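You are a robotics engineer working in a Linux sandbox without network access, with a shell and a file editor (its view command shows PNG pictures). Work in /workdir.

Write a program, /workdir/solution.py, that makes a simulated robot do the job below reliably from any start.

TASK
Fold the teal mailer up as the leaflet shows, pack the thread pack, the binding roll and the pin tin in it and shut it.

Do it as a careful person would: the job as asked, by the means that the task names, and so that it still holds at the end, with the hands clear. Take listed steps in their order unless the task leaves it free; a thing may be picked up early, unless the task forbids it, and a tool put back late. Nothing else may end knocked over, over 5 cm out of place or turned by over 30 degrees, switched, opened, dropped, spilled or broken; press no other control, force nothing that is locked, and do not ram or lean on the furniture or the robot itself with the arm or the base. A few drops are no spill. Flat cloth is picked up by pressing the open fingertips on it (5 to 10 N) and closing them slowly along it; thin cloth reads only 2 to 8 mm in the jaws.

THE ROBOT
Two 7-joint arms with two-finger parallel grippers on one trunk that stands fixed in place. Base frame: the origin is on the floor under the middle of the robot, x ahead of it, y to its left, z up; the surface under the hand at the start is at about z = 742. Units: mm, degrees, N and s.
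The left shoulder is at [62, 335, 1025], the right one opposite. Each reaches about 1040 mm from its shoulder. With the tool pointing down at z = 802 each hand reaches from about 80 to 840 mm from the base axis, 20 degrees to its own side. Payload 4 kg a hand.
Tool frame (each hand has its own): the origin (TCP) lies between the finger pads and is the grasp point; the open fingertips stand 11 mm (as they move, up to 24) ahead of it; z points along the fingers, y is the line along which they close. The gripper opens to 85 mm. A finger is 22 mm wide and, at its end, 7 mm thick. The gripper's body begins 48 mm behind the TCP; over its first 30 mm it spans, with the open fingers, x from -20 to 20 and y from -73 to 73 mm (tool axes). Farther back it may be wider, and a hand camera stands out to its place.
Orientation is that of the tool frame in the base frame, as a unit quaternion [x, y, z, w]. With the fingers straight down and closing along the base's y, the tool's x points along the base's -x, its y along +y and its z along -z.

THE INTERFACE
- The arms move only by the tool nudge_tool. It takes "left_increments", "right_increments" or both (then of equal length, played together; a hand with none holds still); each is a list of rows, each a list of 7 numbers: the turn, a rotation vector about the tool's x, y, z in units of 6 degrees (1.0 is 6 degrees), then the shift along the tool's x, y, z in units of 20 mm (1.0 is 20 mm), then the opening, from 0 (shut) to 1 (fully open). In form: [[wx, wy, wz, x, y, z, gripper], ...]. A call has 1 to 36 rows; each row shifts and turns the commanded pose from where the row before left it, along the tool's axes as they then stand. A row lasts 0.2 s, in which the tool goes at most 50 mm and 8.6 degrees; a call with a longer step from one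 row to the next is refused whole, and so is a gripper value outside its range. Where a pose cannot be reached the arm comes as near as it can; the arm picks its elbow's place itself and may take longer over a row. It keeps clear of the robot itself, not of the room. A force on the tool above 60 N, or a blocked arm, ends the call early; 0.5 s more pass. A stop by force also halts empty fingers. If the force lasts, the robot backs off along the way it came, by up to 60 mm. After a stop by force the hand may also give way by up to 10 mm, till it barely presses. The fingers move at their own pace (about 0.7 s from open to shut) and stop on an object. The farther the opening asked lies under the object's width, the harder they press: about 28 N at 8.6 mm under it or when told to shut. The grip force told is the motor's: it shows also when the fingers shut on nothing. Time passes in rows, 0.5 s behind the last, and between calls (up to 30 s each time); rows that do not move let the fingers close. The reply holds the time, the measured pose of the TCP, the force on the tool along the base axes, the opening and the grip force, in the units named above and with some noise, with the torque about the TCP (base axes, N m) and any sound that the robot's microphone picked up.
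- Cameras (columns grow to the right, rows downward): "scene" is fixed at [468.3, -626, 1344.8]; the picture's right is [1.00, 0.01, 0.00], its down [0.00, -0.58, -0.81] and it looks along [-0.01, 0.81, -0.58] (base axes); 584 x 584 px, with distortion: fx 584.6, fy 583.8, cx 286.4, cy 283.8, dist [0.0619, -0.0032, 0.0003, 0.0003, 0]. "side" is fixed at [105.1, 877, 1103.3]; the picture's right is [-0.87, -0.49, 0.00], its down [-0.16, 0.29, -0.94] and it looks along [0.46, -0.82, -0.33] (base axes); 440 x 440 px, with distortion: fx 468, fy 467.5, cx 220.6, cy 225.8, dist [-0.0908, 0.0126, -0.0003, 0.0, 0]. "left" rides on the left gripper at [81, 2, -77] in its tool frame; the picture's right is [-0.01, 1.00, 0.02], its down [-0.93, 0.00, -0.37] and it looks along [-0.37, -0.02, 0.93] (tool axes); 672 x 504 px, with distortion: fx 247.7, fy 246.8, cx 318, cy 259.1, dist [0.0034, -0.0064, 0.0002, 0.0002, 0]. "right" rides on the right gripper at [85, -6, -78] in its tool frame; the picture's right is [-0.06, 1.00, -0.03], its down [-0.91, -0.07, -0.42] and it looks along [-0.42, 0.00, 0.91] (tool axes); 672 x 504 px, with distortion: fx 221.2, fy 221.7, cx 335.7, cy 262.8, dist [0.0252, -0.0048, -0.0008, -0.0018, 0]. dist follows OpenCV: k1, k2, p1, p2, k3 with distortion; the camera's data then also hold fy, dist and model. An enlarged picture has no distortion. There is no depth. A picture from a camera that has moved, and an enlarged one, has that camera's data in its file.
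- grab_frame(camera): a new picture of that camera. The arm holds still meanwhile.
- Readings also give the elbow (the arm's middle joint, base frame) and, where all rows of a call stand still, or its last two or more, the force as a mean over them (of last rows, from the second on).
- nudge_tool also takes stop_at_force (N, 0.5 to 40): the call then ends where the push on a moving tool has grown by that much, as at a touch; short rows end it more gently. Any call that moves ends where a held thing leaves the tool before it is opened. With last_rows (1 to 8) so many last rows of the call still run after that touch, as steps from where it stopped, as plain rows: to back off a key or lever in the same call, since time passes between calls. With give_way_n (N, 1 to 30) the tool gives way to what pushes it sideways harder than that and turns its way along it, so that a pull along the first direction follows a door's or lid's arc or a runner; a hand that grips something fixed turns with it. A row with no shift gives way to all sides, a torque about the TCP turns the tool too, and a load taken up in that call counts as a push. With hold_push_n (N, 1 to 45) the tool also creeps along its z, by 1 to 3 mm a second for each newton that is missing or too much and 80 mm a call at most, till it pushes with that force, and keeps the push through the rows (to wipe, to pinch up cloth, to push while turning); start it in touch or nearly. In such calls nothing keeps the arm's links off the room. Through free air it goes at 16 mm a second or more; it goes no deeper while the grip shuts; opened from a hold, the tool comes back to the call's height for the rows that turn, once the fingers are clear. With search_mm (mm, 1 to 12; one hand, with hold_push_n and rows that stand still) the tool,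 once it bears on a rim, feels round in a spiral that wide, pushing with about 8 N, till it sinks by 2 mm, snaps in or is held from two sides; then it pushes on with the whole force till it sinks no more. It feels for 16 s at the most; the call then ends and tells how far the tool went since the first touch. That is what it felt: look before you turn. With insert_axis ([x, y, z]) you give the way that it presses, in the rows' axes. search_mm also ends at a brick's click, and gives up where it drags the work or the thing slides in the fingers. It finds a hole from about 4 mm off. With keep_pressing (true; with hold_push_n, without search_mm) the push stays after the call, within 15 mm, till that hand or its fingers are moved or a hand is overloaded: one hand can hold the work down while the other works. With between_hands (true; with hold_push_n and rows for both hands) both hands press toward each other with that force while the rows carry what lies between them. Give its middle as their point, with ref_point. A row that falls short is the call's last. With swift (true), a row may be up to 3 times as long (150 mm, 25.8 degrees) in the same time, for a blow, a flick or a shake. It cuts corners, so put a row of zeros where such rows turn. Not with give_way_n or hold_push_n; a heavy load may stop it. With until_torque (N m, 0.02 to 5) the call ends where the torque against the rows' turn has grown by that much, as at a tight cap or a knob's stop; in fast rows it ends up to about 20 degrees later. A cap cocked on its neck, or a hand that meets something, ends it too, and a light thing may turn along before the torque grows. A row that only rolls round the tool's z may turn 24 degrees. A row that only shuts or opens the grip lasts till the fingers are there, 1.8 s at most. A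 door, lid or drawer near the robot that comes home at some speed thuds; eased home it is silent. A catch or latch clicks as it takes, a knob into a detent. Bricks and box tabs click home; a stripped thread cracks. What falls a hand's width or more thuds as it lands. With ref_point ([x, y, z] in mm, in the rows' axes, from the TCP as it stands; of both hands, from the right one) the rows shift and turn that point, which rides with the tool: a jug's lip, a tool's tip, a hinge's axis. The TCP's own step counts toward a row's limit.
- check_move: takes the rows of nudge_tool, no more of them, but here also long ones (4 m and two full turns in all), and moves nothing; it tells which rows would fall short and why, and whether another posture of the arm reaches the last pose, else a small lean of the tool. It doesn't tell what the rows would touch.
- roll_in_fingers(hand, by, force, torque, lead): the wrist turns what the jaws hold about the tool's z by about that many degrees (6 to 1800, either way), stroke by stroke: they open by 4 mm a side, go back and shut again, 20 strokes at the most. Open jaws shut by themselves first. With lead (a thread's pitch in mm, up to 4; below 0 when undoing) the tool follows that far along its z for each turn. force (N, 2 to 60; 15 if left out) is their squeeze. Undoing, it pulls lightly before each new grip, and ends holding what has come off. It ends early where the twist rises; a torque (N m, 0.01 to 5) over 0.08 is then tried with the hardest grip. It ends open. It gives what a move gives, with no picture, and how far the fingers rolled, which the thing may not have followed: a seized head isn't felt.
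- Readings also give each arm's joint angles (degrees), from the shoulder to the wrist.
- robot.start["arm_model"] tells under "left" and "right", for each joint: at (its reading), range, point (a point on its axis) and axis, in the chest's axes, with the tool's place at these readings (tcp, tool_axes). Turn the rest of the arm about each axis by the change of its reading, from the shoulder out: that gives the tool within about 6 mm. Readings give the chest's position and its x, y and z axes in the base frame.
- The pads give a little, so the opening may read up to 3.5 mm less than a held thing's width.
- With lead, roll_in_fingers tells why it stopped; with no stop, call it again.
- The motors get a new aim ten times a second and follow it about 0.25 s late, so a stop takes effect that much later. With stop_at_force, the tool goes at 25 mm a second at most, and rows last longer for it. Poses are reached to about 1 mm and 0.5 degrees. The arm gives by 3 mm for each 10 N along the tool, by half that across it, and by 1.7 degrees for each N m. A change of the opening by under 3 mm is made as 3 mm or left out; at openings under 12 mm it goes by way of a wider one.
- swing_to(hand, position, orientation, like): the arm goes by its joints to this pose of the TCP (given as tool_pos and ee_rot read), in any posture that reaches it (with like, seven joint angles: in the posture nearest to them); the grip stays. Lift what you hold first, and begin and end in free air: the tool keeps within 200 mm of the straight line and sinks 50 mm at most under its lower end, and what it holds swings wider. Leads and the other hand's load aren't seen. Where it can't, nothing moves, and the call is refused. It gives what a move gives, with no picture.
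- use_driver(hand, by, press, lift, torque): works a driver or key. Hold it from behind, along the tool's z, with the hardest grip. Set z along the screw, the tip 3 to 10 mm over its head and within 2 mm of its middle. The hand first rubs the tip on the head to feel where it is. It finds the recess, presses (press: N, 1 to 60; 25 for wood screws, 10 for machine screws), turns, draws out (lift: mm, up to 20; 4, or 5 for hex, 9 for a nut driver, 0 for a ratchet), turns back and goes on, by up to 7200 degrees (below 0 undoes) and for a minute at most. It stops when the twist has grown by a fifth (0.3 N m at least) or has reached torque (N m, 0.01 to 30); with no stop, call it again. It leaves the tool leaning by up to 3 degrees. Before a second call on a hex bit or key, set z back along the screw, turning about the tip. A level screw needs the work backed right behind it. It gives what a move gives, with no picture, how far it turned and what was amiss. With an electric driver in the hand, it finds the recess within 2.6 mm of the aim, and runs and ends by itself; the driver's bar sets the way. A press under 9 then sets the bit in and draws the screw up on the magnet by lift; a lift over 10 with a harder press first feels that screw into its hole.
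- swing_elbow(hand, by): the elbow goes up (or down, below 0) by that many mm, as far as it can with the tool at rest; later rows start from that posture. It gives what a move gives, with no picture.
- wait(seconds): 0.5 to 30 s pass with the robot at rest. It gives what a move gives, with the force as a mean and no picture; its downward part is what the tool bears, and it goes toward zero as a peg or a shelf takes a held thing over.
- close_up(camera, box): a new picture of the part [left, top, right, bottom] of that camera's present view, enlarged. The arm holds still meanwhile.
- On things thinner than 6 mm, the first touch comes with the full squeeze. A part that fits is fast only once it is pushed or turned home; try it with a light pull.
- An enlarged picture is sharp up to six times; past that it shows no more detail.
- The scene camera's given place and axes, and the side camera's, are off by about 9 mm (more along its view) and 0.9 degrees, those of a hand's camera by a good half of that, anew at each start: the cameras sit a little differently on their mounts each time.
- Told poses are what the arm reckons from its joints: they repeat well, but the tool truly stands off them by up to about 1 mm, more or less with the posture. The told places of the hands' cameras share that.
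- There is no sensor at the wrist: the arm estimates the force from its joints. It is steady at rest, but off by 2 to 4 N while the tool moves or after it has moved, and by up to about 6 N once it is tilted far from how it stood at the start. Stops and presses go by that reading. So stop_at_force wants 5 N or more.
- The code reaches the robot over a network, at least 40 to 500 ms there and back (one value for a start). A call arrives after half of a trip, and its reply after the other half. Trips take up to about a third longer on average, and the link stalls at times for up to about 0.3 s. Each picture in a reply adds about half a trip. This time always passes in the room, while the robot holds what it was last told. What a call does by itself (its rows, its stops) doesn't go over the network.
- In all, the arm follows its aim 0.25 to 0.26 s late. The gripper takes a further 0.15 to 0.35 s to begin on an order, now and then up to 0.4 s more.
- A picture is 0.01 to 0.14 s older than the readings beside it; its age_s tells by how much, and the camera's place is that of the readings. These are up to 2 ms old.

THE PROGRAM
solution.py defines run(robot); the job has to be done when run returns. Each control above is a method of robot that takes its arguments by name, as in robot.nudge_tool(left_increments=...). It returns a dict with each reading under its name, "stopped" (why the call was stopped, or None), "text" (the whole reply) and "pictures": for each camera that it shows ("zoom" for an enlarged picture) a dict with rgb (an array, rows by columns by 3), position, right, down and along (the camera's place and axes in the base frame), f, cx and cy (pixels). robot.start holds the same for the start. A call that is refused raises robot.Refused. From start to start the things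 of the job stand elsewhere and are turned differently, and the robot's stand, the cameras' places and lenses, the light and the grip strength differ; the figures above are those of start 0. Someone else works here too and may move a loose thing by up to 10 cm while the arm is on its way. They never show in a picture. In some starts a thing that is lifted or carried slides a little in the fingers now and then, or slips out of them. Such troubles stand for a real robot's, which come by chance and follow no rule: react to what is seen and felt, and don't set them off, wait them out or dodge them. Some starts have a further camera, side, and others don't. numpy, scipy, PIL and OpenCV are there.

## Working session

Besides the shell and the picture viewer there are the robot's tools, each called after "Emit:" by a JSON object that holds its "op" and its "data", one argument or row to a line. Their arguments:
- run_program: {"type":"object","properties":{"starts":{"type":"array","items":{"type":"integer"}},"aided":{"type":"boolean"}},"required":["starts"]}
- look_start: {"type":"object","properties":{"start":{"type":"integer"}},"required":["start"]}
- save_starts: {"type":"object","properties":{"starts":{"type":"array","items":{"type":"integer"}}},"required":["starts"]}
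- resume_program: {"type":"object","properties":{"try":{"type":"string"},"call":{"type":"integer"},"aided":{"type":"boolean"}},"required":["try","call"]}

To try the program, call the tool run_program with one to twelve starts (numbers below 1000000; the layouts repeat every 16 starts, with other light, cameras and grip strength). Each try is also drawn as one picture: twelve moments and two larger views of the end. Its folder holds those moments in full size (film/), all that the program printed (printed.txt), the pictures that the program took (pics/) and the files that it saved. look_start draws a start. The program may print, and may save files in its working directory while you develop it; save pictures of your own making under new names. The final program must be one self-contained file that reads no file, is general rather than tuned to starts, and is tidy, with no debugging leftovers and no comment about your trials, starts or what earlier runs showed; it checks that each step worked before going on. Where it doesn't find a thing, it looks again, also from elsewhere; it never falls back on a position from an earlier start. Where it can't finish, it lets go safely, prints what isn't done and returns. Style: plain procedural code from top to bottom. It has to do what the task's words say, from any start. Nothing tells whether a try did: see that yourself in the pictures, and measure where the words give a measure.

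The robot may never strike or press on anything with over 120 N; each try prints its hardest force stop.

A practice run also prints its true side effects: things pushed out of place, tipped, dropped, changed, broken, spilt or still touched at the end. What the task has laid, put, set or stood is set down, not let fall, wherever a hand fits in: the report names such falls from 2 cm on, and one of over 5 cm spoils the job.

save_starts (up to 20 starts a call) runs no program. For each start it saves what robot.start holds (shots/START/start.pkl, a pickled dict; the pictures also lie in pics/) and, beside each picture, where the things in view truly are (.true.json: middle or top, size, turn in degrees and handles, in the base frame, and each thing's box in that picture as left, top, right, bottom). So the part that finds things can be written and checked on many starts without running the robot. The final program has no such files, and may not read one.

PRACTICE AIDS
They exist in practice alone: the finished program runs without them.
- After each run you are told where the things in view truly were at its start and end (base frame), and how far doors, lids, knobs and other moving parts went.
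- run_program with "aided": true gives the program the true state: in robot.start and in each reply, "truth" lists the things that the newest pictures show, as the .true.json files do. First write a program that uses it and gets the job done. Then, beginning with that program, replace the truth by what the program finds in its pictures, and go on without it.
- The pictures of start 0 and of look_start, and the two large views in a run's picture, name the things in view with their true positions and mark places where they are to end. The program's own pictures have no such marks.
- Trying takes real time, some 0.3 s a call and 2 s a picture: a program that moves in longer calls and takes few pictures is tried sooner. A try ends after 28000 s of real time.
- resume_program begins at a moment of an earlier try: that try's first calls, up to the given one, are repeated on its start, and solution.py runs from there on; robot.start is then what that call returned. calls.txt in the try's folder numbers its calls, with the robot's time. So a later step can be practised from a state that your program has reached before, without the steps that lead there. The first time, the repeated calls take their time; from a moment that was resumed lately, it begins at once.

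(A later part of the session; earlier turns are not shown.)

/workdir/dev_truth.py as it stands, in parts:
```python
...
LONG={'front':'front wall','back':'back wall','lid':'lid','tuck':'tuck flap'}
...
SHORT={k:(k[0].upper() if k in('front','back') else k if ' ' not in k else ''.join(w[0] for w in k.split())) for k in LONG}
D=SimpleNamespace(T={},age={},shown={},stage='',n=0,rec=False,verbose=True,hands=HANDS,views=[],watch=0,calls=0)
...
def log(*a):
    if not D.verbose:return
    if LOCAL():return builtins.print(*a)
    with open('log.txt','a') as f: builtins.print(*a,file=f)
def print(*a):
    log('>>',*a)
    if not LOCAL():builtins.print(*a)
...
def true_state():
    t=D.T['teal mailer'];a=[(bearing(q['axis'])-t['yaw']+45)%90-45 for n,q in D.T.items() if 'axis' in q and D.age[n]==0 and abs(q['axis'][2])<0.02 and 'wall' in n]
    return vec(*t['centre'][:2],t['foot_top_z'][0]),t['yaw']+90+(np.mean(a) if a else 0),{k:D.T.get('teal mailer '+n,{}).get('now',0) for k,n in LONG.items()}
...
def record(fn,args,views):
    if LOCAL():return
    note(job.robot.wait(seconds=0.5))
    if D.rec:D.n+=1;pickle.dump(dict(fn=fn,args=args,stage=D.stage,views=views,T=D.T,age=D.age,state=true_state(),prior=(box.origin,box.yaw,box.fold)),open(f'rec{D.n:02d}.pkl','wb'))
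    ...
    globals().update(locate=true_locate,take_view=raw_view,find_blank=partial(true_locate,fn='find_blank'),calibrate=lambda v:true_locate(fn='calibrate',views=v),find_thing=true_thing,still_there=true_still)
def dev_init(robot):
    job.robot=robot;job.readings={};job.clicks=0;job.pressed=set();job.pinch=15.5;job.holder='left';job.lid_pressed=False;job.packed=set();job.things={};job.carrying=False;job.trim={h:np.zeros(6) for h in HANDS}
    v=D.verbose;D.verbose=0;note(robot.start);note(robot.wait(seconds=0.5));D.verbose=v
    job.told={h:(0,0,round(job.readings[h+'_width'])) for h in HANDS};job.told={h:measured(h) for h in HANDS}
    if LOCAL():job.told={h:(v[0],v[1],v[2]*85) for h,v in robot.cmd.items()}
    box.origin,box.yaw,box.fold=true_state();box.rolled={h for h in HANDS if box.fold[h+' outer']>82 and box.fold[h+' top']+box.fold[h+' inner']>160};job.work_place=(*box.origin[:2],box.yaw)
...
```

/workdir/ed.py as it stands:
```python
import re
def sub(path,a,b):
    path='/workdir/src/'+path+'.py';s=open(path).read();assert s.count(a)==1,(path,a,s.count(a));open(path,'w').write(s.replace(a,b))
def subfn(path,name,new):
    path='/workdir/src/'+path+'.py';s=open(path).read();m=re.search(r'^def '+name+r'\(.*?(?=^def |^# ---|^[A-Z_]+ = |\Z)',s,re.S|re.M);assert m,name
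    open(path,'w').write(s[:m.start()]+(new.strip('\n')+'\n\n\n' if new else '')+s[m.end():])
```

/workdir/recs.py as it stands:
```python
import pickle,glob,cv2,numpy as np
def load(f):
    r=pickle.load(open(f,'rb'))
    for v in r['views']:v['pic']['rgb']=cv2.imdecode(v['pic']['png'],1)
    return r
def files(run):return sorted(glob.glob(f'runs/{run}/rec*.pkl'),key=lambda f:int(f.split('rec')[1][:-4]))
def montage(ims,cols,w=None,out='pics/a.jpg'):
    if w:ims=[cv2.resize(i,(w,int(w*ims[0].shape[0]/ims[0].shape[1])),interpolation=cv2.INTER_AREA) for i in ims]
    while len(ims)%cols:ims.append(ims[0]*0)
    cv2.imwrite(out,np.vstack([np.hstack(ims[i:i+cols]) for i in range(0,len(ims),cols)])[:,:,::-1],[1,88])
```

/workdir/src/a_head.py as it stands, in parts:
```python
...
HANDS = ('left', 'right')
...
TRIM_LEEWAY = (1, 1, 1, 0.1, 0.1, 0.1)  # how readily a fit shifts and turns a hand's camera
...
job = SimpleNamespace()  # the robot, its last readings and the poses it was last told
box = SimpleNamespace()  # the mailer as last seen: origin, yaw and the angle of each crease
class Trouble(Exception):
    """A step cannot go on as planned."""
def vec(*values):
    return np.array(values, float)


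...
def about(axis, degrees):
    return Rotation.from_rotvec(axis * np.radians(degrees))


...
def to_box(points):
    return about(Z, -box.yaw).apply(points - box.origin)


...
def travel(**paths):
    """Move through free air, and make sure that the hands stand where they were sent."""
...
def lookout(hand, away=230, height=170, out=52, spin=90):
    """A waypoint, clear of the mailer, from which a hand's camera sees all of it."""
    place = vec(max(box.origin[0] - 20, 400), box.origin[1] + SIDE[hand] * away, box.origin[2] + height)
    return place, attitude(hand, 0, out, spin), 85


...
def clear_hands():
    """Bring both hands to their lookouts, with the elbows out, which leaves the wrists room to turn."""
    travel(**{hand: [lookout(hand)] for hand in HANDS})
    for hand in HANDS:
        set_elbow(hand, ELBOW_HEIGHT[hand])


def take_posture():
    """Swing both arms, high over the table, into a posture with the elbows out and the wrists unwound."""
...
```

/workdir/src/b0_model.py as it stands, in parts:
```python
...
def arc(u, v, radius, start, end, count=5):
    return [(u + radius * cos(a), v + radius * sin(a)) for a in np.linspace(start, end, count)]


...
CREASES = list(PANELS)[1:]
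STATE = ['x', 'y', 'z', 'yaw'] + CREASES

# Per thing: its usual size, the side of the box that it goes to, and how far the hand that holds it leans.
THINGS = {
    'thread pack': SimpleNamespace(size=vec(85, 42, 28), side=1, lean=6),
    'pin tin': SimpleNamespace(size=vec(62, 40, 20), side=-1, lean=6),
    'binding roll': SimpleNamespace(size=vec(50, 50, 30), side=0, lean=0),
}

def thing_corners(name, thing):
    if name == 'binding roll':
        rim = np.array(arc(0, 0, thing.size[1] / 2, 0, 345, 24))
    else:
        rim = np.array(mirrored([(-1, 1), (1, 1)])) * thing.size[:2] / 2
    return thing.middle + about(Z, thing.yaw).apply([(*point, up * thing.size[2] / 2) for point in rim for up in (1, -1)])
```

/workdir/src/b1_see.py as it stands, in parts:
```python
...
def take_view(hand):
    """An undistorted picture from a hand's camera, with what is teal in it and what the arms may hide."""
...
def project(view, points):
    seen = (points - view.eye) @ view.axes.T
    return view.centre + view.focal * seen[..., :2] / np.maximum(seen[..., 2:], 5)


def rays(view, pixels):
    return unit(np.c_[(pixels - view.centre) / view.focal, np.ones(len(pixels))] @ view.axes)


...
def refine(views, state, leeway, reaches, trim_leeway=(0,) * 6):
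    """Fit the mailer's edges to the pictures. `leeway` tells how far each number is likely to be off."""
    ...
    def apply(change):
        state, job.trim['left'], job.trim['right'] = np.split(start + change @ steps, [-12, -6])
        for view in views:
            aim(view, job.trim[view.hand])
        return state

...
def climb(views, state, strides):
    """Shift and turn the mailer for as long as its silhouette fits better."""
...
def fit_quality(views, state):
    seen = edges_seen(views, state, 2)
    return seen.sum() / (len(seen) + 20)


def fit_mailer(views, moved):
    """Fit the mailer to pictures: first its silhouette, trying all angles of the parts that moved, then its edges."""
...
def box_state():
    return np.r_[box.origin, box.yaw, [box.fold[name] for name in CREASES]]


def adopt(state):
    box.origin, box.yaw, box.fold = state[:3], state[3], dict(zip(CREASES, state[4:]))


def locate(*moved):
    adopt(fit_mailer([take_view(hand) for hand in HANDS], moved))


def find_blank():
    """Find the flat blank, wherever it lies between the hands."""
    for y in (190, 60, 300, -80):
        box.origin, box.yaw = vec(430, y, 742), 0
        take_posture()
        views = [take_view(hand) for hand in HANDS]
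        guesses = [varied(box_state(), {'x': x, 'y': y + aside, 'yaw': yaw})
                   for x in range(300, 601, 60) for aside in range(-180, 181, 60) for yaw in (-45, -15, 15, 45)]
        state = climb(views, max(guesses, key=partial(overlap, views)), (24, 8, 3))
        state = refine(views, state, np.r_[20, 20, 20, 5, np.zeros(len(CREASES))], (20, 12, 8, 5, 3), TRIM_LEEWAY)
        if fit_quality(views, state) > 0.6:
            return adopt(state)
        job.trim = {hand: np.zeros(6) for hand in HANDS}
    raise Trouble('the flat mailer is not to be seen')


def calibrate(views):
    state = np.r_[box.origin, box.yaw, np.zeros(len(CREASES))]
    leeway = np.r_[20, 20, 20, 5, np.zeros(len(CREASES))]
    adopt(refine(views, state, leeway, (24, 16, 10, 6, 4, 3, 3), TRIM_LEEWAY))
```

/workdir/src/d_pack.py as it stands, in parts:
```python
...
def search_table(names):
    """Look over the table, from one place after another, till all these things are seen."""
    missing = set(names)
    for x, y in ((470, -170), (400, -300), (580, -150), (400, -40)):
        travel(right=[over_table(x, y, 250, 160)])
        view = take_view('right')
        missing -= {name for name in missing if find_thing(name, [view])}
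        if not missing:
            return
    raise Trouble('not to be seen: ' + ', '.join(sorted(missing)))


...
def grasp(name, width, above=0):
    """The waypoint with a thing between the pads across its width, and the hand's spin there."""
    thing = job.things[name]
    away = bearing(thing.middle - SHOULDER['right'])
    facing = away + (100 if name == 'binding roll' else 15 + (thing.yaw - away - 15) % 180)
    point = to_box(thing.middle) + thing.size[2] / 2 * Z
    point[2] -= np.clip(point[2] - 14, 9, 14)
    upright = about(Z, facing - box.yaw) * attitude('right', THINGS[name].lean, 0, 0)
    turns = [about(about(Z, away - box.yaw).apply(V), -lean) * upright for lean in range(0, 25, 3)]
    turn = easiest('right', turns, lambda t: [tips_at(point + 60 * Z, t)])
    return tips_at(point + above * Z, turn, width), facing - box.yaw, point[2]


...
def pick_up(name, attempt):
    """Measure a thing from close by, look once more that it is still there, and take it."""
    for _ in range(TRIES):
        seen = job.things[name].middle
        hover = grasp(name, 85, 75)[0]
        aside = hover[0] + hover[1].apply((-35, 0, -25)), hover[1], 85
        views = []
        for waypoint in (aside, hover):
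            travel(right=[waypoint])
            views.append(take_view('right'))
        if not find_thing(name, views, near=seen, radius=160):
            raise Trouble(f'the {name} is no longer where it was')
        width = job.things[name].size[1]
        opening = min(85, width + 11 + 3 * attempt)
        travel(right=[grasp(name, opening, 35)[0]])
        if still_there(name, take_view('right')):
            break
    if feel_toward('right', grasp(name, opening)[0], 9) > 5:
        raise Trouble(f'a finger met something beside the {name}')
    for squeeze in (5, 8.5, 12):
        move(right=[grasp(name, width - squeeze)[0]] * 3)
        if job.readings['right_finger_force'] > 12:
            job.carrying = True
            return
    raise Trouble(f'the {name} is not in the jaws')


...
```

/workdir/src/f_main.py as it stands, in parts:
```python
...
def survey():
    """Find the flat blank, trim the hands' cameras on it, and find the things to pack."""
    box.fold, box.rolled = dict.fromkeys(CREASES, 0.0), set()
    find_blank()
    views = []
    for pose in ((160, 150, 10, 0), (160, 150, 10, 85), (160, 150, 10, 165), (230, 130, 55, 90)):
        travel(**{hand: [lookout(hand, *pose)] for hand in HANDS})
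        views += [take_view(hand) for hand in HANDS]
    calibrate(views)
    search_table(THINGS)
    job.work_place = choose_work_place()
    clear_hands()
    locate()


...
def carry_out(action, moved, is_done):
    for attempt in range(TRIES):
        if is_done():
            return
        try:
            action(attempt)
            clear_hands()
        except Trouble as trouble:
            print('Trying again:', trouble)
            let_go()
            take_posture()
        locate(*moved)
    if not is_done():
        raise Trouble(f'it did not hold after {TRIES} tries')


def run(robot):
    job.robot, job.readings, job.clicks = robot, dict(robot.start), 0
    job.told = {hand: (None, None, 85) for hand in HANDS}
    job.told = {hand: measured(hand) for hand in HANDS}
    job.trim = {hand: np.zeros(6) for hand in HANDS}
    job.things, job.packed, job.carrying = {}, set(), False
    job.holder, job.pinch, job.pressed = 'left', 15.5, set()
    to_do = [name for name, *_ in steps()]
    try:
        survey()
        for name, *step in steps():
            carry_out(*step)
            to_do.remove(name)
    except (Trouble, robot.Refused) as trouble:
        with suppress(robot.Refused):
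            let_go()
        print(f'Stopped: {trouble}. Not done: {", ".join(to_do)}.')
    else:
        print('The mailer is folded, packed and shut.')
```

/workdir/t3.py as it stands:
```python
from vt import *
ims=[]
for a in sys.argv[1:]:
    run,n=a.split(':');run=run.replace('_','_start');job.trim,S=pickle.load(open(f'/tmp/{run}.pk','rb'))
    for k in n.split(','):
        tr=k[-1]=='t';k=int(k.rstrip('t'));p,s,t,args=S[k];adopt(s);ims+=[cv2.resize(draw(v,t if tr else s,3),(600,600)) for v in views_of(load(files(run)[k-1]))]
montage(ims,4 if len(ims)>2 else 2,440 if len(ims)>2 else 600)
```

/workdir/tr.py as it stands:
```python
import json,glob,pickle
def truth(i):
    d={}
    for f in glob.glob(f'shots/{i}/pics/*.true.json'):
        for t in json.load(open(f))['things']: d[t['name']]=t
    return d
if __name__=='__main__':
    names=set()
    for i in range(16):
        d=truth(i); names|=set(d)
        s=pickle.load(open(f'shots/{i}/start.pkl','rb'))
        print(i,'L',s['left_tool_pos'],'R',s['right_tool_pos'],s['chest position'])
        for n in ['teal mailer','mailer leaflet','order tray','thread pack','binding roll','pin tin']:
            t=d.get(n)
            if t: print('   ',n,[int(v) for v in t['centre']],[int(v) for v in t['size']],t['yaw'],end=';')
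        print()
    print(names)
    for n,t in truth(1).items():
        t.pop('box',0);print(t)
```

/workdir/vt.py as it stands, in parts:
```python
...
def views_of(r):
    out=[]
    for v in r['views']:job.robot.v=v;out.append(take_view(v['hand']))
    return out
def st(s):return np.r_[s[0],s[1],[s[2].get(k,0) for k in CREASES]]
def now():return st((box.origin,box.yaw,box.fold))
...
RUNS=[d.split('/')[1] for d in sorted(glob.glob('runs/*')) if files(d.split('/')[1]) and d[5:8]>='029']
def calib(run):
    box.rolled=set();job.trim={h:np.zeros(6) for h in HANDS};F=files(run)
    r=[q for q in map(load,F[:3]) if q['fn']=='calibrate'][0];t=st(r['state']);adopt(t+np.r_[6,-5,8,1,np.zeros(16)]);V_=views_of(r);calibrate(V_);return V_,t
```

View /workdir/pics/a.jpg

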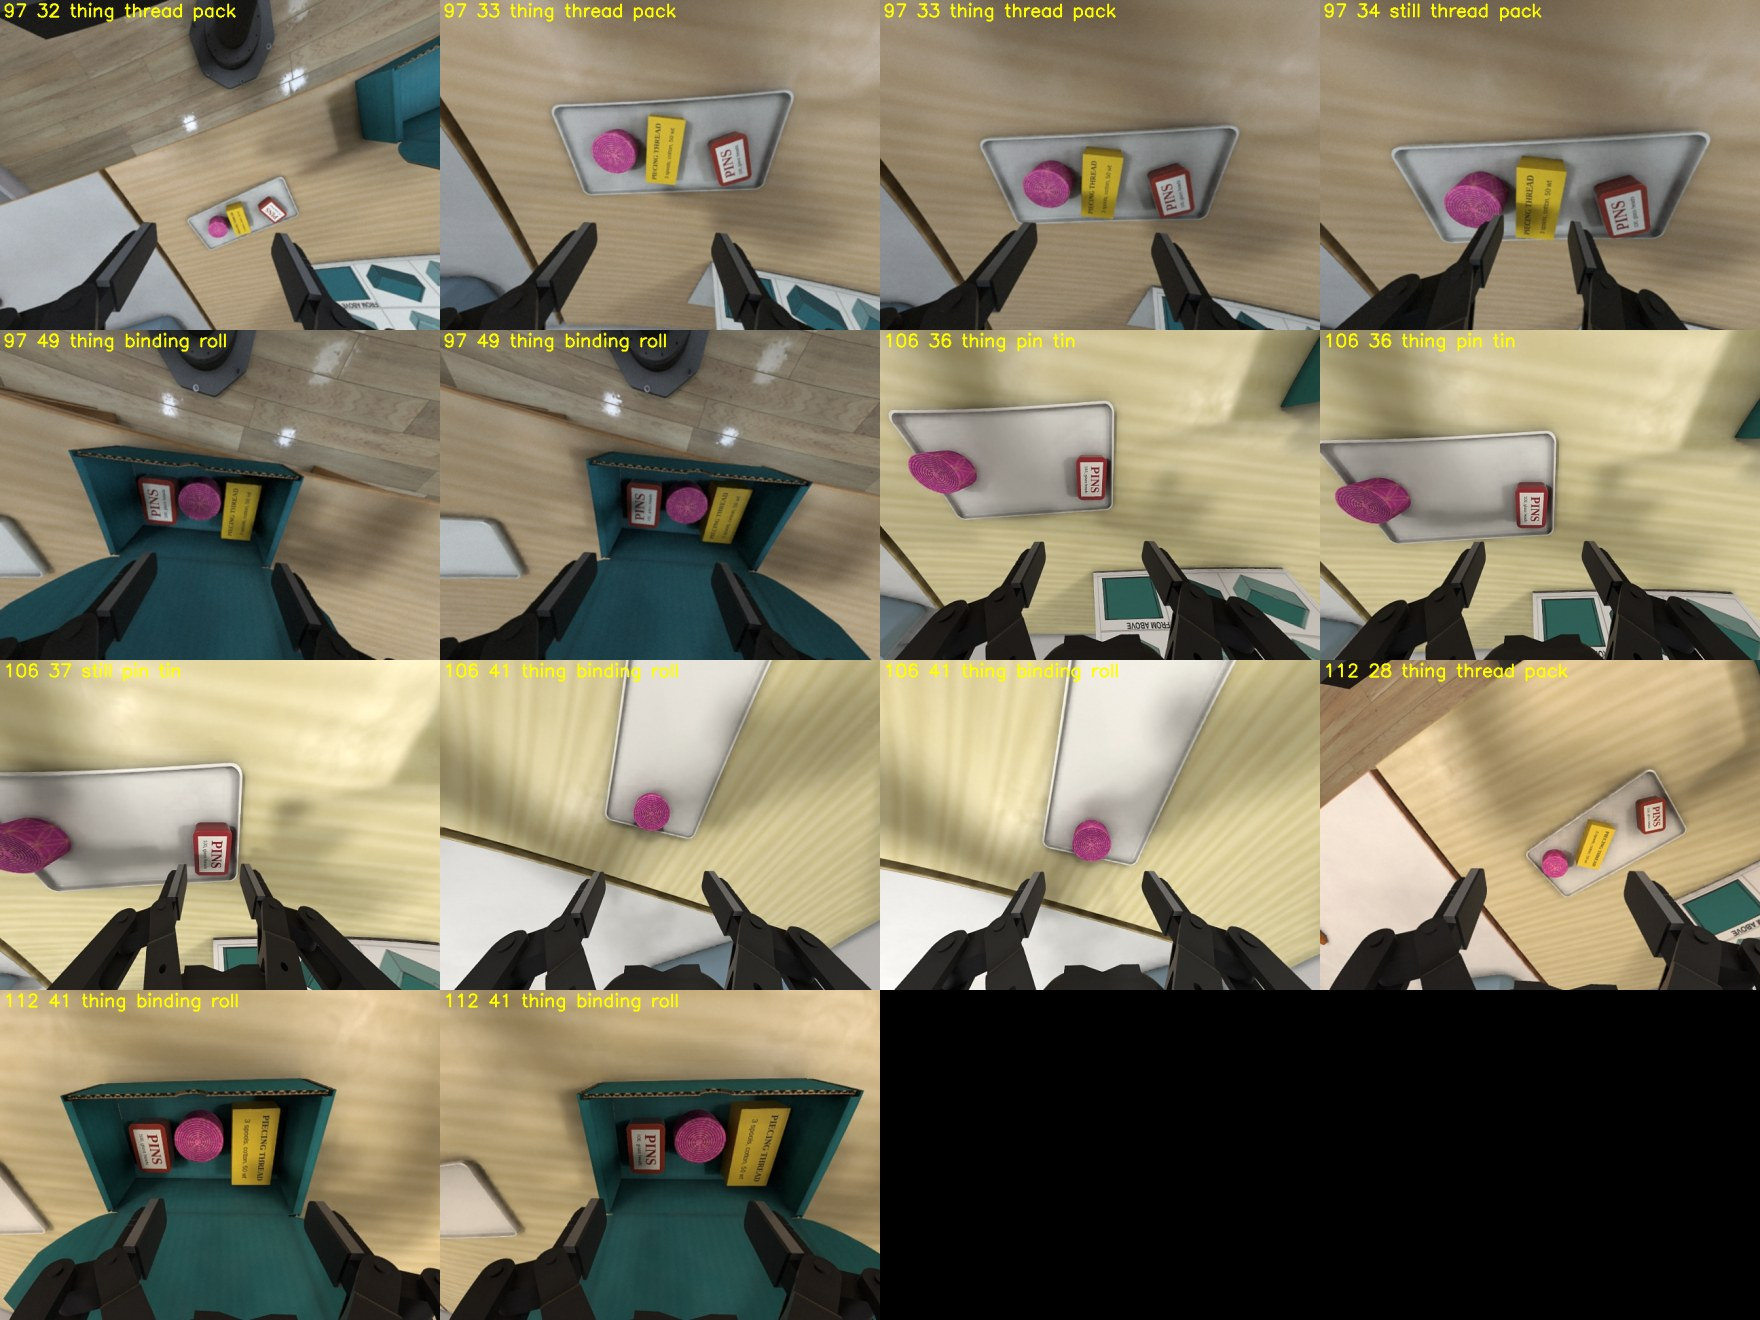

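```bash
cd /workdir && python3 - <<'E'
from vt import *
import collections,tr
A=collections.defaultdict(list);seen=set();gaps=[]
def clear(T,run):
    th={n:SimpleNamespace(middle=vec(*T[n]['centre']),yaw=T[n]['yaw'],size=vec(*T[n]['size'])) for n in THINGS if n in T}
    for n in ('thread pack','pin tin'):
        if n not in th:continue
        t=th[n];g=lambda a:min(-cv2.pointPolygonTest(cv2.convexHull(np.float32(thing_corners(o,th[o])[:,:2])),tuple((t.middle+about(Z,t.yaw).apply((a+e,s*t.size[1]/2,0)))[:2]),True) for o in th if o!=n for s in(1,-1) for e in(-11,0,11))
        gaps.append((round(g(0)),round(max(g(-16),g(16))),n,run))
    return th
for i in range(16):clear(tr.truth(i),i)
for run in RUNS[::-1]:
    if run[9:] in seen and run[:3]!='035':continue
    seen.add(run[9:]);calib(run)
    for n,f in enumerate(files(run)):
        r=pickle.load(open(f,'rb'))
        if r['fn']!='thing' or n in(3,4):continue
        v=views_of(load(f))[0];hsv=cv2.cvtColor(v.rgb,cv2.COLOR_RGB2HSV);hsv[...,0]=(hsv[...,0]+180)%360-180;G=len(gaps);th=clear(r['T'],run)
        if n>2:del gaps[G:]
        for k,t in th.items():
            m=np.zeros(hsv.shape[:2],np.uint8);cv2.fillConvexPoly(m,cv2.convexHull(np.int32(project(v,thing_corners(k,t)))),1);e=cv2.erode(m,np.ones((3,3)))>0
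            p=hsv[e&(hsv[...,1]>.4)&(abs(hsv[...,0])<90)]
            if len(p)>100:A[k].append(np.r_[np.percentile(p[:,0],[10,90]),np.percentile(p[:,1],[20,80]),np.percentile(p[:,2],[5,80])])
        p=hsv[(hsv[...,0]>25)&(hsv[...,0]<70)&(hsv[...,2]>70)];A['table'].append(np.r_[np.percentile(p[:,0],[10,90]),np.percentile(p[:,1],[20,90]),0,0])
np.set_printoptions(precision=2)
for k,v in A.items():print(k,len(v),np.min(v,0),np.median(v,0),np.max(v,0))
print(sorted(gaps,key=lambda g:g[0])[:14],len(gaps))
E
sleep 100; cut -c1-420 t2.out
```

```text
thread pack 55 [37.49 40.4   0.5   0.56 15.84 79.44] [ 46.13  49.     0.7    0.76 109.32 202.73] [ 51.9   59.97   0.8    0.83 167.21 254.9 ]
pin tin 63 [-8.04 -3.41  0.41  0.45 27.46 72.31] [  3.47   6.     0.5    0.63  80.47 130.63] [ 11.45  20.39   0.65   0.77 154.32 198.51]
binding roll 62 [-40.8  -33.41   0.48   0.54  28.45 117.61] [-29.35 -21.17   0.54   0.61 113.33 170.56] [-20.64 -11.28   0.58   0.67 204.47 236.02]
table 74 [25.49 32.    0.03  0.22  0.    0.  ] [35.7  43.98  0.18  0.32  0.    0.  ] [57.87 68.02  0.32  0.43  0.    0.  ]
[(11, 14, 'thread pack', 12), (11, 14, 'thread pack', '036_start92'), (15, 16, 'thread pack', 1), (15, 16, 'thread pack', '045_start97'), (15, 16, 'thread pack', '036_start81'), (19, 28, 'thread pack', 14), (19, 28, 'thread pack', '044_start126'), (19, 28, 'thread pack', '035_start62'), (19, 28, 'thread pack', '031_start46'), (19, 28, 'thread pack', '029_start14'), (20, 26, 'thread pack', 10), (20, 22, 'thread pack', 13), (20, 26, 'thread pack', '045_start106'), (20, 26, 'thread pack', '036_start74')] 86
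```

```bash
cd /workdir && cut -c1-420 t2.out; grep -A14 "== pack thread pack 0" runs/045_start97/log.txt | cut -c1-130; python3 -c "
import tr
for i in (12,1):
  T=tr.truth(i);print([(n,T[n]['centre'],T[n]['size'],T[n]['yaw']) for n in ('thread pack','binding roll','pin tin')])"
```

```text
029_2 21 ears right B63+3.0  q0.75
029_6 11 start_front_wa F5+2.5  q0.87
031_29 15 ears left B66+2.7  q0.88
031_29 29 side right F90+4.5  q0.78
031_32 29 side right B66+2.8  q0.77
031_46 15 slide_mailer B71+2.6 lid1-3.5  q0.88
031_53 12 raise_back_wal F71+17.0 tilt13 q0.82
031_53 13 raise_back_wal F70+5.0 tilt12 q0.75
031_53 14 raise_back_wal F70+2.7 tilt13 q0.75
035_27 24 side right rfe81+10.3  q0.86
035_38 7 start_front_wa F0+2.7  q0.88
035_38 22 side right x-11.0 y-12.6 yaw+7.5 F145-44.5 ri65-47.8 tilt71 q0.27
035_38 23 side right x-43.5 y-6.9 F74+47.9 ro51+25.4 tilt75 q0.57
035_38 24 side right x-31.4 y-11.1 F74+25.3 ro51-20.1 ri64-70.9 tilt65 q0.56
035_38 25 side right x-25.9 y-8.3 F115-26.5 lfe78+7.3 ro51+11.0 ri64-93.3 tilt58 q0.51
035_53 28 side right x-39.5 y-5.9 F75+17.6 lfe83+7.5 ro52+16.2 ri70-98.1 tilt72 q0.45
035_53 29 side right x-43.9 y-14.5 F76+51.5 ro52+13.1 ri69-103.0 tilt77 q0.47
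035_53 30 side right x-38.9 y-24.4 F76+35.2 ro52+16.0 ri69+43.4 tilt77 q0.44
035_53 31 side right x-75.0 y+49.0 yaw-40.6 F59-13.6 B62+24.6 tilt62 q0.14
036_109 22 side right F87+2.6  q0.89
036_109 48 tuck x+3.1  q0.81
036_127 19 ears right lid0-2.6  q0.90
036_67 27 side right rfe88-5.8  q0.90
036_74 7 start_front_wa F0+2.9  q0.87
036_74 9 start_front_wa F0+2.8  q0.86
036_74 11 start_front_wa F0+2.7  q0.86
036_74 13 start_front_wa F0+2.8  q0.87
045_106 7 start_front_wa F0+3.2  q0.87
045_106 24 side left lbe98-15.3  q0.86
045_112 22 side left lbe98-14.4  q0.88
045_97 26 side left lbe98-14.6  q0.70
613 bad 31 time 0.81 rms {'x': 1.4, 'y': 1.2, 'z': 0.0, 'yaw': 0.6, 'F': 1.4, 'B': 0.8, 'lid': 0.5, 'tuck': 0.3, 'lfe': 1.3, 'lbe': 1.1, 'lo': 0.9, 'lt': 0.0, 'li': 1.5, 'lw': 0.9, 'rfe': 1.3, 'rbe': 0.8, 'ro': 1.2, 'rt': 0.0, 'ri': 2.4, 'rw': 0.7}
lowq [('035_53', 31, 0.14), ('035_38', 22, 0.27), ('035_53', 30, 0.44), ('035_53', 28, 0.45), ('035_53', 29, 0.47), ('035_38', 25, 0.51), ('035_38', 24, 0.56), ('035_38', 23, 0.57)]
{'': [0.0, -0.2, 0.0], 'start_front_wall': [0.0, -0.0, 0.0], 'front_wall': [0.1, -0.0, 0.0], 'raise_back_wall': [0.2, -0.2, -0.0], 'back_wall': [0.3, -0.1, -0.0], 'slide_mailer': [0.5, -0.3, 0.1], 'ears': [0.5, -0.2, 0.0], 'side': [-2.2, -0.2, -0.3], 'pack': [1.4, 0.8, -0.2], 'wing': [1.4, 0.7, -0.1], 'tuck': [1.2, 0.8, -0.3], 'shut_lid': [0.4, 0.6, -0.1], 'press_lid': [0.7, 0.5, -0.3], 'press_tabs': [0.5, 0.6, -0.1]
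fold_ears left {'lfe': [-0.9, 1.0, 1.4, 1.8, 2.1], 'lbe': [-1.4, -0.3, 0.2, 0.4, 1.5]}
fold_ears right {'rfe': [1.5, 1.6, 1.9, 2.2, 3.4], 'rbe': [0.5, 1.0, 1.3, 1.7, 2.1]}
fold_wing right {'rw': [-1.9, -1.4, -1.1, -0.3, 0.7]}
fold_wing left {'lw': [-1.4, -1.0, -0.7, 0.2, 0.6]}
fold_tuck {'tuck': [0.0, 0.0, 0.0, 0.0, 0.0], 'lid': [0.0, 0.0, 0.0, 0.0, 0.0]}
q [0.7 0.7 0.8 0.9]
== pack thread pack 0 call 277
thing thread pack [ 119.7 -425.6   18. ] 172 [84.0, 41.0, 29.0] 0 age 0
thing thread pack [ 119.7 -425.6   18. ] 172 [84.0, 41.0, 29.0] 0 age 0
   ! ["stopped in row 7 (right hand): the force on the tool changed by as much as was asked; the commanded pose now lies on the ro
>> Trying again: a finger met something beside the thread pack
== pack thread pack 1 call 303
thing thread pack [ 119.5 -426.5   18. ] 172 [84.0, 41.0, 29.0] 0 age 0
thing thread pack [ 119.5 -426.5   18. ] 172 [84.0, 41.0, 29.0] 0 age 0
thing thread pack [ 3.6 52.5 17. ] 0 [84.0, 41.0, 29.0] 0 age 0
== pack pin tin 0 call 331
thing pin tin [ 137.7 -336.3   13. ] 19 [67.0, 43.0, 19.0] 0 age 0
thing pin tin [ 137.7 -336.3   13. ] 19 [67.0, 43.0, 19.0] 0 age 0
thing thread pack [ 3.8 53.5 17. ] 0 [84.0, 41.0, 29.0] 0 age 0
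thing pin tin [  4.4 -53.3  13. ] 179 [67.0, 43.0, 19.0] 0 age 0
== pack binding roll 0 call 358
[('thread pack', [542.0, -142.0, 764.0], [80.0, 39.0, 28.0], 8.0), ('binding roll', [564.0, -206.0, 764.0], [49.0, 49.0, 29.0], 162.0), ('pin tin', [548.0, -74.0, 759.0], [64.0, 42.0, 18.0], 48.0)]
[('thread pack', [643.0, -171.0, 768.0], [84.0, 41.0, 29.0], -175.0), ('binding roll', [655.0, -231.0, 768.0], [52.0, 52.0, 29.0], 104.0), ('pin tin', [641.0, -81.0, 763.0], [67.0, 43.0, 19.0], -148.0)]
```

```bash
cd /workdir && python3 - <<'E'
from ed import *
s=open('src/b0_model.py').read();i=s.index('# Per thing:')
s=s[:i]+'''# Per thing: its hues, its usual size and the radius of its corners, the side of the box
# that it goes to, and how far the hand that holds it leans.
THINGS = {
    'pin tin': SimpleNamespace(hues=(-11, 22), size=vec(62, 40, 20), radius=6, side=-1, lean=6),
    'thread pack': SimpleNamespace(hues=(34, 62), size=vec(85, 42, 28), radius=1, side=1, lean=6),
    'binding roll': SimpleNamespace(hues=(-48, -11), size=vec(50, 50, 30), radius=99, side=0, lean=0),
}


def thing_corners(thing):
    """Points round the top and the bottom of a thing: an upright prism with rounded corners."""
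    radius = min(thing.radius, thing.size[1] / 2)
    spokes = np.array(arc(0, 0, 1, 7.5, 352.5, 24))
    rim = np.sign(spokes) * (thing.size[:2] / 2 - radius) + radius * spokes
    faces = [np.c_[rim, np.full(len(rim), up * thing.size[2] / 2)] for up in (1, -1)]
    return thing.middle + about(Z, thing.yaw).apply(np.vstack(faces))


'''
open('src/b0_model.py','w').write(s)
sub('d_pack',"thing_corners(name, thing)","thing_corners(thing)")
sub('d_pack',"100 if name == 'binding roll' else","100 if thing.radius > thing.size[1] else")
sub('d_pack',"opening = min(85, width + 11 + 3 * attempt)","opening = min(85, width + (9, 13, 6, 20, 28)[attempt] + 4 * max(0, job.things[name].misfit - 1))")
E
cat > src/b2_things.py <<'E'
# ---------------------------------------------------------------- finding the things

def patches(name, view):
    """The outlines of the patches of a thing's colour in a view, for several ideas of how vivid it is."""
    hue, vividness, brightness = cv2.split(cv2.cvtColor(view.rgb, cv2.COLOR_RGB2HSV))
    hue = (hue + 180) % 360 - 180
    low, high = THINGS[name].hues
    for least in (0.3, 0.38, 0.46, 0.54, 0.62):
        mask = (hue > low - 4) & (hue < high + 4) & (vividness > least) & (vividness * brightness > 10)
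        _, labels, stats, _ = cv2.connectedComponentsWithStats(np.uint8(mask))
        for label in np.flatnonzero(stats[1:, cv2.CC_STAT_AREA] > 80) + 1:
            patch = labels == label
            if low < np.median(hue[patch]) < high and np.percentile(vividness[patch], 80) > least + 0.09:
                yield cv2.convexHull(cv2.findNonZero(np.uint8(patch)))[:, 0]


def overhangs(thing, view, outline):
    """How far a patch sticks out beyond a thing's silhouette, all round."""
    spokes = np.array(arc(0, 0, 1, 0, 350, 36)).T
    pixels = (outline @ spokes).max(axis=0) - (project(view, thing_corners(thing)) @ spokes).max(axis=0)
    return pixels * ((thing.middle - view.eye) @ view.axes[2]) / view.focal[0]


def fit_thing(name, sightings, spot):
    """Fit a thing, on whichever face it lies, to its outlines in some views."""
    def shaped(numbers):
        x, y, yaw, scale, taller, lift = numbers
        measures = size * (1 + vec(scale, scale, taller) / 100)
        middle = vec(spot[0] + x, spot[1] + y, box.origin[2] + 3 + lift + measures[2] / 2)
        return SimpleNamespace(middle=middle, yaw=yaw, size=measures, radius=radius)

    def misses(numbers):
        thing = shaped(numbers)
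        return np.concatenate([overhangs(thing, *sighting) for sighting in sightings] + [numbers[3:] * (0.3, 0.3, 1)])

    usual, fits = THINGS[name], []
    for size, radius, doubt in ((usual.size, usual.radius, 0), (usual.size[[0, 2, 1]], 1, 0.8)):
        first = min((vec(0, 0, yaw, 0, 0, 0) for yaw in range(0, 180, 20)), key=lambda numbers: misses(numbers).std())
        result = least_squares(misses, first, loss='soft_l1', ftol=1e-3)
        fits.append(shaped(result.x))
        fits[-1].misfit = np.sqrt(2 * result.cost / len(result.fun)) + doubt
    return min(fits, key=lambda thing: thing.misfit)


def find_thing(name, views, near, radius):
    """Find and measure a thing that lies within `radius` of a place. Tells whether it is there."""
    sightings, fits = [], []
    for view in views:
        options = []
        for outline in patches(name, view):
            sights = rays(view, outline)
            ground = view.eye + sights * (box.origin[2] + 18 - view.eye[2]) / np.minimum(sights[:, 2:], -0.01)
            spot, span = cv2.minEnclosingCircle(np.float32(ground[:, :2]))
            if np.linalg.norm(spot - near[:2]) < radius and 0.35 < span / THINGS[name].size[0] < 1.1:
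                options.append((fit_thing(name, [(view, outline)], spot), outline))
        if options:
            thing, outline = min(options, key=lambda option: option[0].misfit)
            sightings.append((view, outline))
            fits.append(thing)
    if len(sightings) < len(views):
        return False
    thing = fit_thing(name, sightings, fits[0].middle)
    if thing.misfit < 3.5:
        job.things[name] = thing
    return thing.misfit < 3.5


def still_there(name, view):
    return any(-8 < np.median(misses) and misses.max() < 2.5 + 2 * job.things[name].misfit
               for misses in (overhangs(job.things[name], view, outline) for outline in patches(name, view)))


E
python3 - <<'E'
from ed import *
sub('d_pack',"if find_thing(name, [view])}","if find_thing(name, [view], near=vec(520, -100), radius=330)}")
E
cat > t5.py <<'E'
from vt import *
from multiprocessing import Pool
def one(run):
    calib(run);z=box.origin[2];out=[]
    for n,f in enumerate(files(run),1):
        r=pickle.load(open(f,'rb'))
        if r['fn'] not in('thing','still') or n in(4,5):continue
        r=load(f);s=st(r['state']);s[2]=z;adopt(s);V_=views_of(r)
        if r['fn']=='still':
            k=r['args'][0];a=still_there(k,V_[0]);job.things[k].middle+=(0,8,0);b=still_there(k,V_[0]);job.things[k].middle-=(0,8,0)
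            if not a or b:print(run,n,'still',a,b)
            continue
        k,near,rad=r['args'];kind='far' if len(V_)==1 else 'box' if rad<100 else 'near'
        for k in [k] if kind=='near' or kind=='far' and n>5 else THINGS:
            t0=time.time();ok=find_thing(k,V_,*((vec(520,-100),330) if kind=='far' else (near,rad)));T=r['T'].get(k)
            if not T:continue
            should=kind=='far' or np.linalg.norm((T['centre']-near)[:2])<rad
            if ok!=should:print(run,n,kind,k,'found',ok)
            elif ok:
                t=job.things[k];e=np.r_[t.middle-T['centre'],0 if 'roll' in k else (t.yaw-T['yaw']+90)%180-90,t.size-T['size'],t.misfit,time.time()-t0];out.append((kind,k,e))
                if (abs(e[:8])>vec(3,3,3,4,4,3,4,1.5)*(1.7 if kind=='far' else 1)).any():print(run,n,kind,k,e)
    return out
if __name__=='__main__':
    O=sum(Pool(2).map(one,[r for r in RUNS if re.search(sys.argv[1],r)],1),[])
    for kind in('far','near','box'):
        for k in THINGS:
            E=np.array([o[2] for o in O if o[:2]==(kind,k)]);print(kind,k,len(E),E.mean(0),E.std(0)[:8])
E
python3 t5.py '045|036|035|031|029'
```

```text
035_start62 27 still True True
036_start127 3 far pin tin [  5.    4.8 -10.9  -3.   -3.1 -20.3 -19.9   2.4   0.1]
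036_start109 38 box pin tin [ 1.2  0.1  3.1  2.5 -2.3 -1.4 -1.7  1.1  0.5]
036_start109 38 box binding roll [-0.6  0.2  4.6  0.   0.7  0.7 -6.7  1.1  0.4]
036_start92 3 far thread pack [-1.  -0.5 -1.5  1.6 -7.7 -3.3 -0.1  0.8  0.3]
045_start97 3 far pin tin [ 0.6  0.5 -0.3  3.6 -7.  -4.3  0.9  0.6  0.2]
045_start97 42 near pin tin [-0.4  1.   1.9 -0.7 -4.3 -2.5  1.1  0.6  0.4]
045_start97 49 box binding roll [-2.2  0.3  6.9  0.   0.8  0.8 -8.3  1.4  0.3]
far pin tin 31 [ 1.3 -0.5 -2.   0.2 -2.2 -1.9 -0.8  0.6  0.2] [1.  1.6 1.8 2.1 2.1 3.6 3.6 0.4]
far thread pack 32 [ 1.  -0.5 -1.9  0.5 -1.6 -0.8 -1.1  0.6  0.3] [1.  1.1 0.7 0.9 2.  1.  1.2 0.1]
far binding roll 31 [ 1.  -0.3 -2.3  0.  -2.4 -2.4 -1.6  0.5  0.2] [0.9 1.  0.7 0.  1.3 1.3 0.9 0.2]
near pin tin 5 [ 0.6 -0.1 -1.  -0.4 -1.1 -0.6 -0.4  0.6  0.5] [1.  0.8 1.7 0.5 2.  1.1 1.3 0.1]
near thread pack 6 [ 0.6  0.5 -1.  -0.1 -1.1 -0.4 -0.9  0.4  0.6] [0.6 0.6 0.9 0.3 0.5 0.2 1.  0.1]
near binding roll 5 [ 0.2  0.2 -0.9  0.  -1.2 -1.2  0.   0.4  0.5] [0.6 0.1 0.6 0.  0.6 0.6 0.9 0.1]
box pin tin 10 [ 1.2 -0.5  0.3  2.2 -2.4 -1.5 -1.2  1.   0.5] [0.9 0.4 1.4 0.5 0.8 0.4 1.1 0.1]
box thread pack 15 [ 1.3  1.6 -0.9 -0.2 -0.6 -0.2 -1.5  0.6  0.6] [0.3 0.7 0.9 0.2 0.5 0.2 0.5 0.2]
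box binding roll 5 [-0.3  0.4  1.9  0.   0.8  0.8 -4.9  1.   0.4] [1.1 0.4 3.3 0.  0.5 0.5 2.3 0.3]
```

```bash
cd /workdir && python3 - <<'E'
from ed import *
sub('b2_things',"box.origin[2] + 3 + lift","box.origin[2] + 3.5 + lift")
sub('b2_things',"(outline @ spokes).max(axis=0) - (","(outline @ spokes).max(axis=0) + 0.3 - (")
sub('b2_things',"""        result = least_squares(misses, first, loss='soft_l1', ftol=1e-3)""","""        limits = vec(60, 60, 360, 13, 20, 40)
        result = least_squares(misses, first, bounds=(-limits, limits), loss='soft_l1', ftol=1e-3)""")
sub('b2_things',"for yaw in range(0, 180, 20))","for yaw in range(10, 180, 20))")
subfn('b1_see','locate','''def locate(*moved):
    """See how the mailer stands now. `moved` names the parts of it that may have been folded since."""
    views, rolled = [take_view(hand) for hand in HANDS], set(box.rolled)
    state = fit_mailer(views, moved)
    if fit_quality(views, state) < 0.6:
        box.rolled = rolled
        raise Trouble('the mailer is not to be seen as it should be')
    adopt(state)


def guess_place(views):
    """Where, far and wide, the mailer's silhouette fits best."""
    guesses = [box_state() + np.r_[x, y, 0, yaw, np.zeros(len(CREASES))]
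               for x in range(-150, 151, 60) for y in range(-180, 181, 60) for yaw in (-45, -15, 15, 45)]
    return climb(views, max(guesses, key=partial(overlap, views)), (24, 8, 3))


def find_mailer(moved):
    """Locate the mailer with both hands free. If it is not as expected, search for it from farther off."""
    for away, height in ((260, 300), (310, 230), (190, 260)):
        with suppress(Trouble):
            locate(*moved)
            return clear_hands()
        travel(**{hand: [lookout(hand, away, height)] for hand in HANDS})
        adopt(guess_place([take_view(hand) for hand in HANDS]))
        moved = ['back', 'front', 'lid', 'tuck', 'left side', 'right side', 'left wing', 'right wing', *moved[-2:]]
    locate(*moved)
    clear_hands()
''')
subfn('b1_see','find_blank','''def find_blank():
    """Find the flat blank and the height of the table."""
    for y in (190, 60, 300, -80):
        box.origin, box.yaw, job.trim = vec(430, y, 742), 0, {hand: np.zeros(6) for hand in HANDS}
        take_posture()
        views = [take_view(hand) for hand in HANDS]
        adopt(guess_place(views))
        if calibrate(views):
            return
    raise Trouble('the flat mailer is not to be seen')
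''')
subfn('b1_see','calibrate','''def calibrate(views):
    """Fit the flat blank and the trim of the hands' cameras together. Tells whether they fit."""
    leeway = np.r_[20, 20, 20, 5, np.zeros(len(CREASES))]
    adopt(refine(views, box_state(), leeway, (24, 16, 10, 6, 4, 3, 3), TRIM_LEEWAY))
    return fit_quality(views, box_state()) > 0.6
''')
sub('f_main',"        locate(*moved)\n","        find_mailer(moved)\n")
sub('f_main',"    job.trim = {hand: np.zeros(6) for hand in HANDS}\n","")
sub('f_main',"""    calibrate(views)
""","""    job.trim = {hand: np.zeros(6) for hand in HANDS}
    if not calibrate(views):
        raise Trouble('the views of the flat mailer do not agree')
""")
s=open('dev_truth.py').read()
s=s.replace("def dev_init","""def use_vision(aided=True):
    G=globals();tv,lo,ft,stl,ca,fq=take_view,locate,find_thing,still_there,calibrate,fit_quality;D.last=[]
    def tv2(hand):
        v=tv(hand);p=dict(job.readings['pictures'][hand]);p['png']=cv2.imencode('.png',p.pop('rgb'))[1]
        v.raw=dict(hand=hand,pic=p,st={k:x for k,x in job.readings.items() if k not in('pictures','truth','arm_model')});D.last=D.last[-1:]+[v];return v
    def rec(fn,args,views):
        if aided:record(fn,args,[v.raw for v in views])
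        else:D.n+=1;pickle.dump(dict(fn=fn,args=args,stage=D.stage,views=[v.raw for v in views],trim=job.trim,rolled=box.rolled,prior=(box.origin,box.yaw,box.fold)),open(f'urec{D.n:02d}.pkl','wb'))
    def fq2(*a):D.q=fq(*a);return D.q
    def show(p):
        s=box_state();N=STATE[:4]+[SHORT[k] for k in CREASES];t=s
        if aided:o,y,f=true_state();t=np.r_[o,y,[f[k] if D.age.get('teal mailer '+LONG[k],9)<1 else box.fold[k] for k in CREASES]]
        log(f'  see{D.n} q{D.q:.2f}',*[f'{n}={a:.0f}'+(f'({a-c:+.0f})' if abs(a-c)>tol else '') for n,a,b,c,tol in zip(N,s,p,t,[1.9]*4+[2.9]*4+[6]*12) if abs(a-b)>2.5 or abs(a-c)>tol*1.5])
    def lo2(*m):
        p=box_state()
        for k in D.age:D.age[k]+=1
        try:lo(*m)
        finally:rec('locate',m,D.last);show(p)
    def ca2(views):
        ok=ca(views);rec('calibrate' if len(views)>2 else 'find_blank',(),views)
        if len(views)>2:show(box_state()*0)
        return ok
    def ft2(name,views,near,radius):
        ok=ft(name,views,near,radius)
        if views[0] is not D.views:rec('thing',(name,near,radius),views);D.views=views[0]
        if ok and len(views)>1:t=job.things[name];log(f'  thing{D.n}',name,to_box(t.middle).round(),t.size.round(),f'm{t.misfit:.1f}',t.middle-D.T[name]['centre'] if name in D.T else '')
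        elif not ok and radius>100:log(f'  thing{D.n}',name,'NOT FOUND')
        return ok
    def stl2(name,view):
        ok=stl(name,view);rec('still',(name,),[view])
        if not ok:log('  NOT still there')
        return ok
    G.update(take_view=tv2,locate=lo2,find_thing=ft2,still_there=stl2,calibrate=ca2,fit_quality=fq2);D.rec=True
def dev_init""")
open('dev_truth.py','w').write(s)
E
python3 - <<'E'
from vt import *
r=load(files('036_start127')[2]);im=r['views'][0]['pic']['rgb'];cv2.imwrite('pics/a.jpg',im[:,:,::-1])
E
sed -n '/^def survey/,/^def steps/p' src/f_main.py; df -h . | tail -1
```

```text
def survey():
    """Find the flat blank, trim the hands' cameras on it, and find the things to pack."""
    box.fold, box.rolled = dict.fromkeys(CREASES, 0.0), set()
    find_blank()
    views = []
    for pose in ((160, 150, 10, 0), (160, 150, 10, 85), (160, 150, 10, 165), (230, 130, 55, 90)):
        travel(**{hand: [lookout(hand, *pose)] for hand in HANDS})
        views += [take_view(hand) for hand in HANDS]
    job.trim = {hand: np.zeros(6) for hand in HANDS}
    if not calibrate(views):
        raise Trouble('the views of the flat mailer do not agree')
    search_table(THINGS)
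    job.work_place = choose_work_place()
    clear_hands()
    locate()


def steps():
/dev/vda        252G  3.5G   78G   5% /
```

View /workdir/pics/a.jpg

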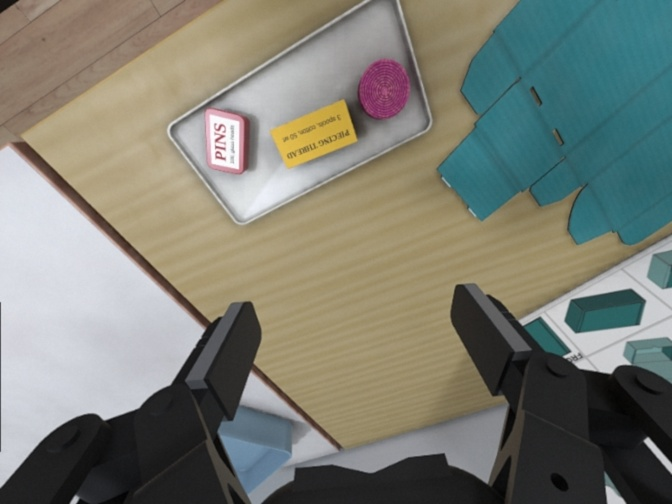

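```bash
cd /workdir && python3 - <<'E'
from ed import *
subfn('b2_things','patches','''def patches(name, view):
    """The outlines of the patches of a thing's colour in a view, for several ideas of how vivid it is."""
    hue, vividness, brightness = cv2.split(cv2.cvtColor(view.rgb, cv2.COLOR_RGB2HSV))
    hue = (hue + 180) % 360 - 180
    low, high = THINGS[name].hues
    for least in (0.2, 0.3, 0.38, 0.46, 0.54, 0.62):
        mask = (hue > low - 8) & (hue < high + 4) & (vividness > least) & (vividness * brightness > 10)
        _, labels, stats, _ = cv2.connectedComponentsWithStats(np.uint8(mask))
        for label in np.flatnonzero(stats[1:, cv2.CC_STAT_AREA] > 80) + 1:
            patch = labels == label
            outline = cv2.convexHull(cv2.findNonZero(np.uint8(patch)))[:, 0]
            shade = np.median(hue[patch])
            if np.percentile(vividness[cv2.fillConvexPoly(np.uint8(patch), outline, 1) > 0], 25) < 0.3:
                shade = max(shade, 0)  # the tin gleams pink at times, but its white label tells it from the roll
            if low < shade < high and np.percentile(vividness[patch], 80) > least + 0.09:
                yield outline
''')
sub('b0_model',"hues=(-11, 22)","hues=(-10, 22)");sub('b0_model',"hues=(-48, -11)","hues=(-48, -10)")
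E
python3 t5.py '045|036|035|031|029'; ./mk "use_vision();_run(robot)"
```

```text
036_start109 38 box binding roll [-0.5  0.2  4.5  0.   1.2  1.2 -5.9  1.1  0.5]
045_start97 49 box binding roll [-2.4  0.   7.   0.   0.5  0.5 -4.9  1.4  0.4]
far pin tin 31 [ 0.8 -0.6 -1.1  0.3 -1.2 -0.7 -0.1  0.5  0.2] [0.8 1.1 0.8 1.9 2.3 1.3 1.1 0.1]
far thread pack 32 [ 0.7 -0.4 -1.3  0.5 -0.9 -0.4 -0.8  0.6  0.3] [0.9 1.  0.7 0.9 2.  1.  1.2 0.1]
far binding roll 31 [ 0.6 -0.2 -1.6  0.  -1.6 -1.6 -1.3  0.5  0.2] [0.9 0.9 0.8 0.  1.3 1.3 0.9 0.1]
near pin tin 5 [ 0.5 -0.  -0.6 -0.4 -0.3 -0.1 -0.6  0.6  0.5] [0.9 0.7 1.6 0.5 2.3 1.3 1.5 0.1]
near thread pack 6 [ 0.7  0.5 -0.7 -0.1 -0.8 -0.2 -0.9  0.4  0.6] [0.6 0.5 1.1 0.3 0.6 0.2 1.6 0.1]
near binding roll 5 [ 0.1  0.2 -0.5  0.  -0.6 -0.6 -0.1  0.4  0.5] [0.6 0.1 0.6 0.  0.8 0.8 0.9 0.1]
box pin tin 10 [ 1.2 -0.4  0.5  2.  -1.7 -1.  -1.2  1.   0.5] [0.8 0.4 1.1 0.5 0.8 0.4 1.  0.1]
box thread pack 15 [ 1.3  1.5 -0.6 -0.1 -0.1  0.  -1.5  0.6  0.7] [0.3 0.7 0.9 0.2 0.5 0.2 0.5 0.2]
box binding roll 5 [-0.3  0.4  2.   0.   1.1  1.1 -3.8  0.9  0.5] [1.2 0.4 3.3 0.  0.5 0.5 1.4 0.3]
```

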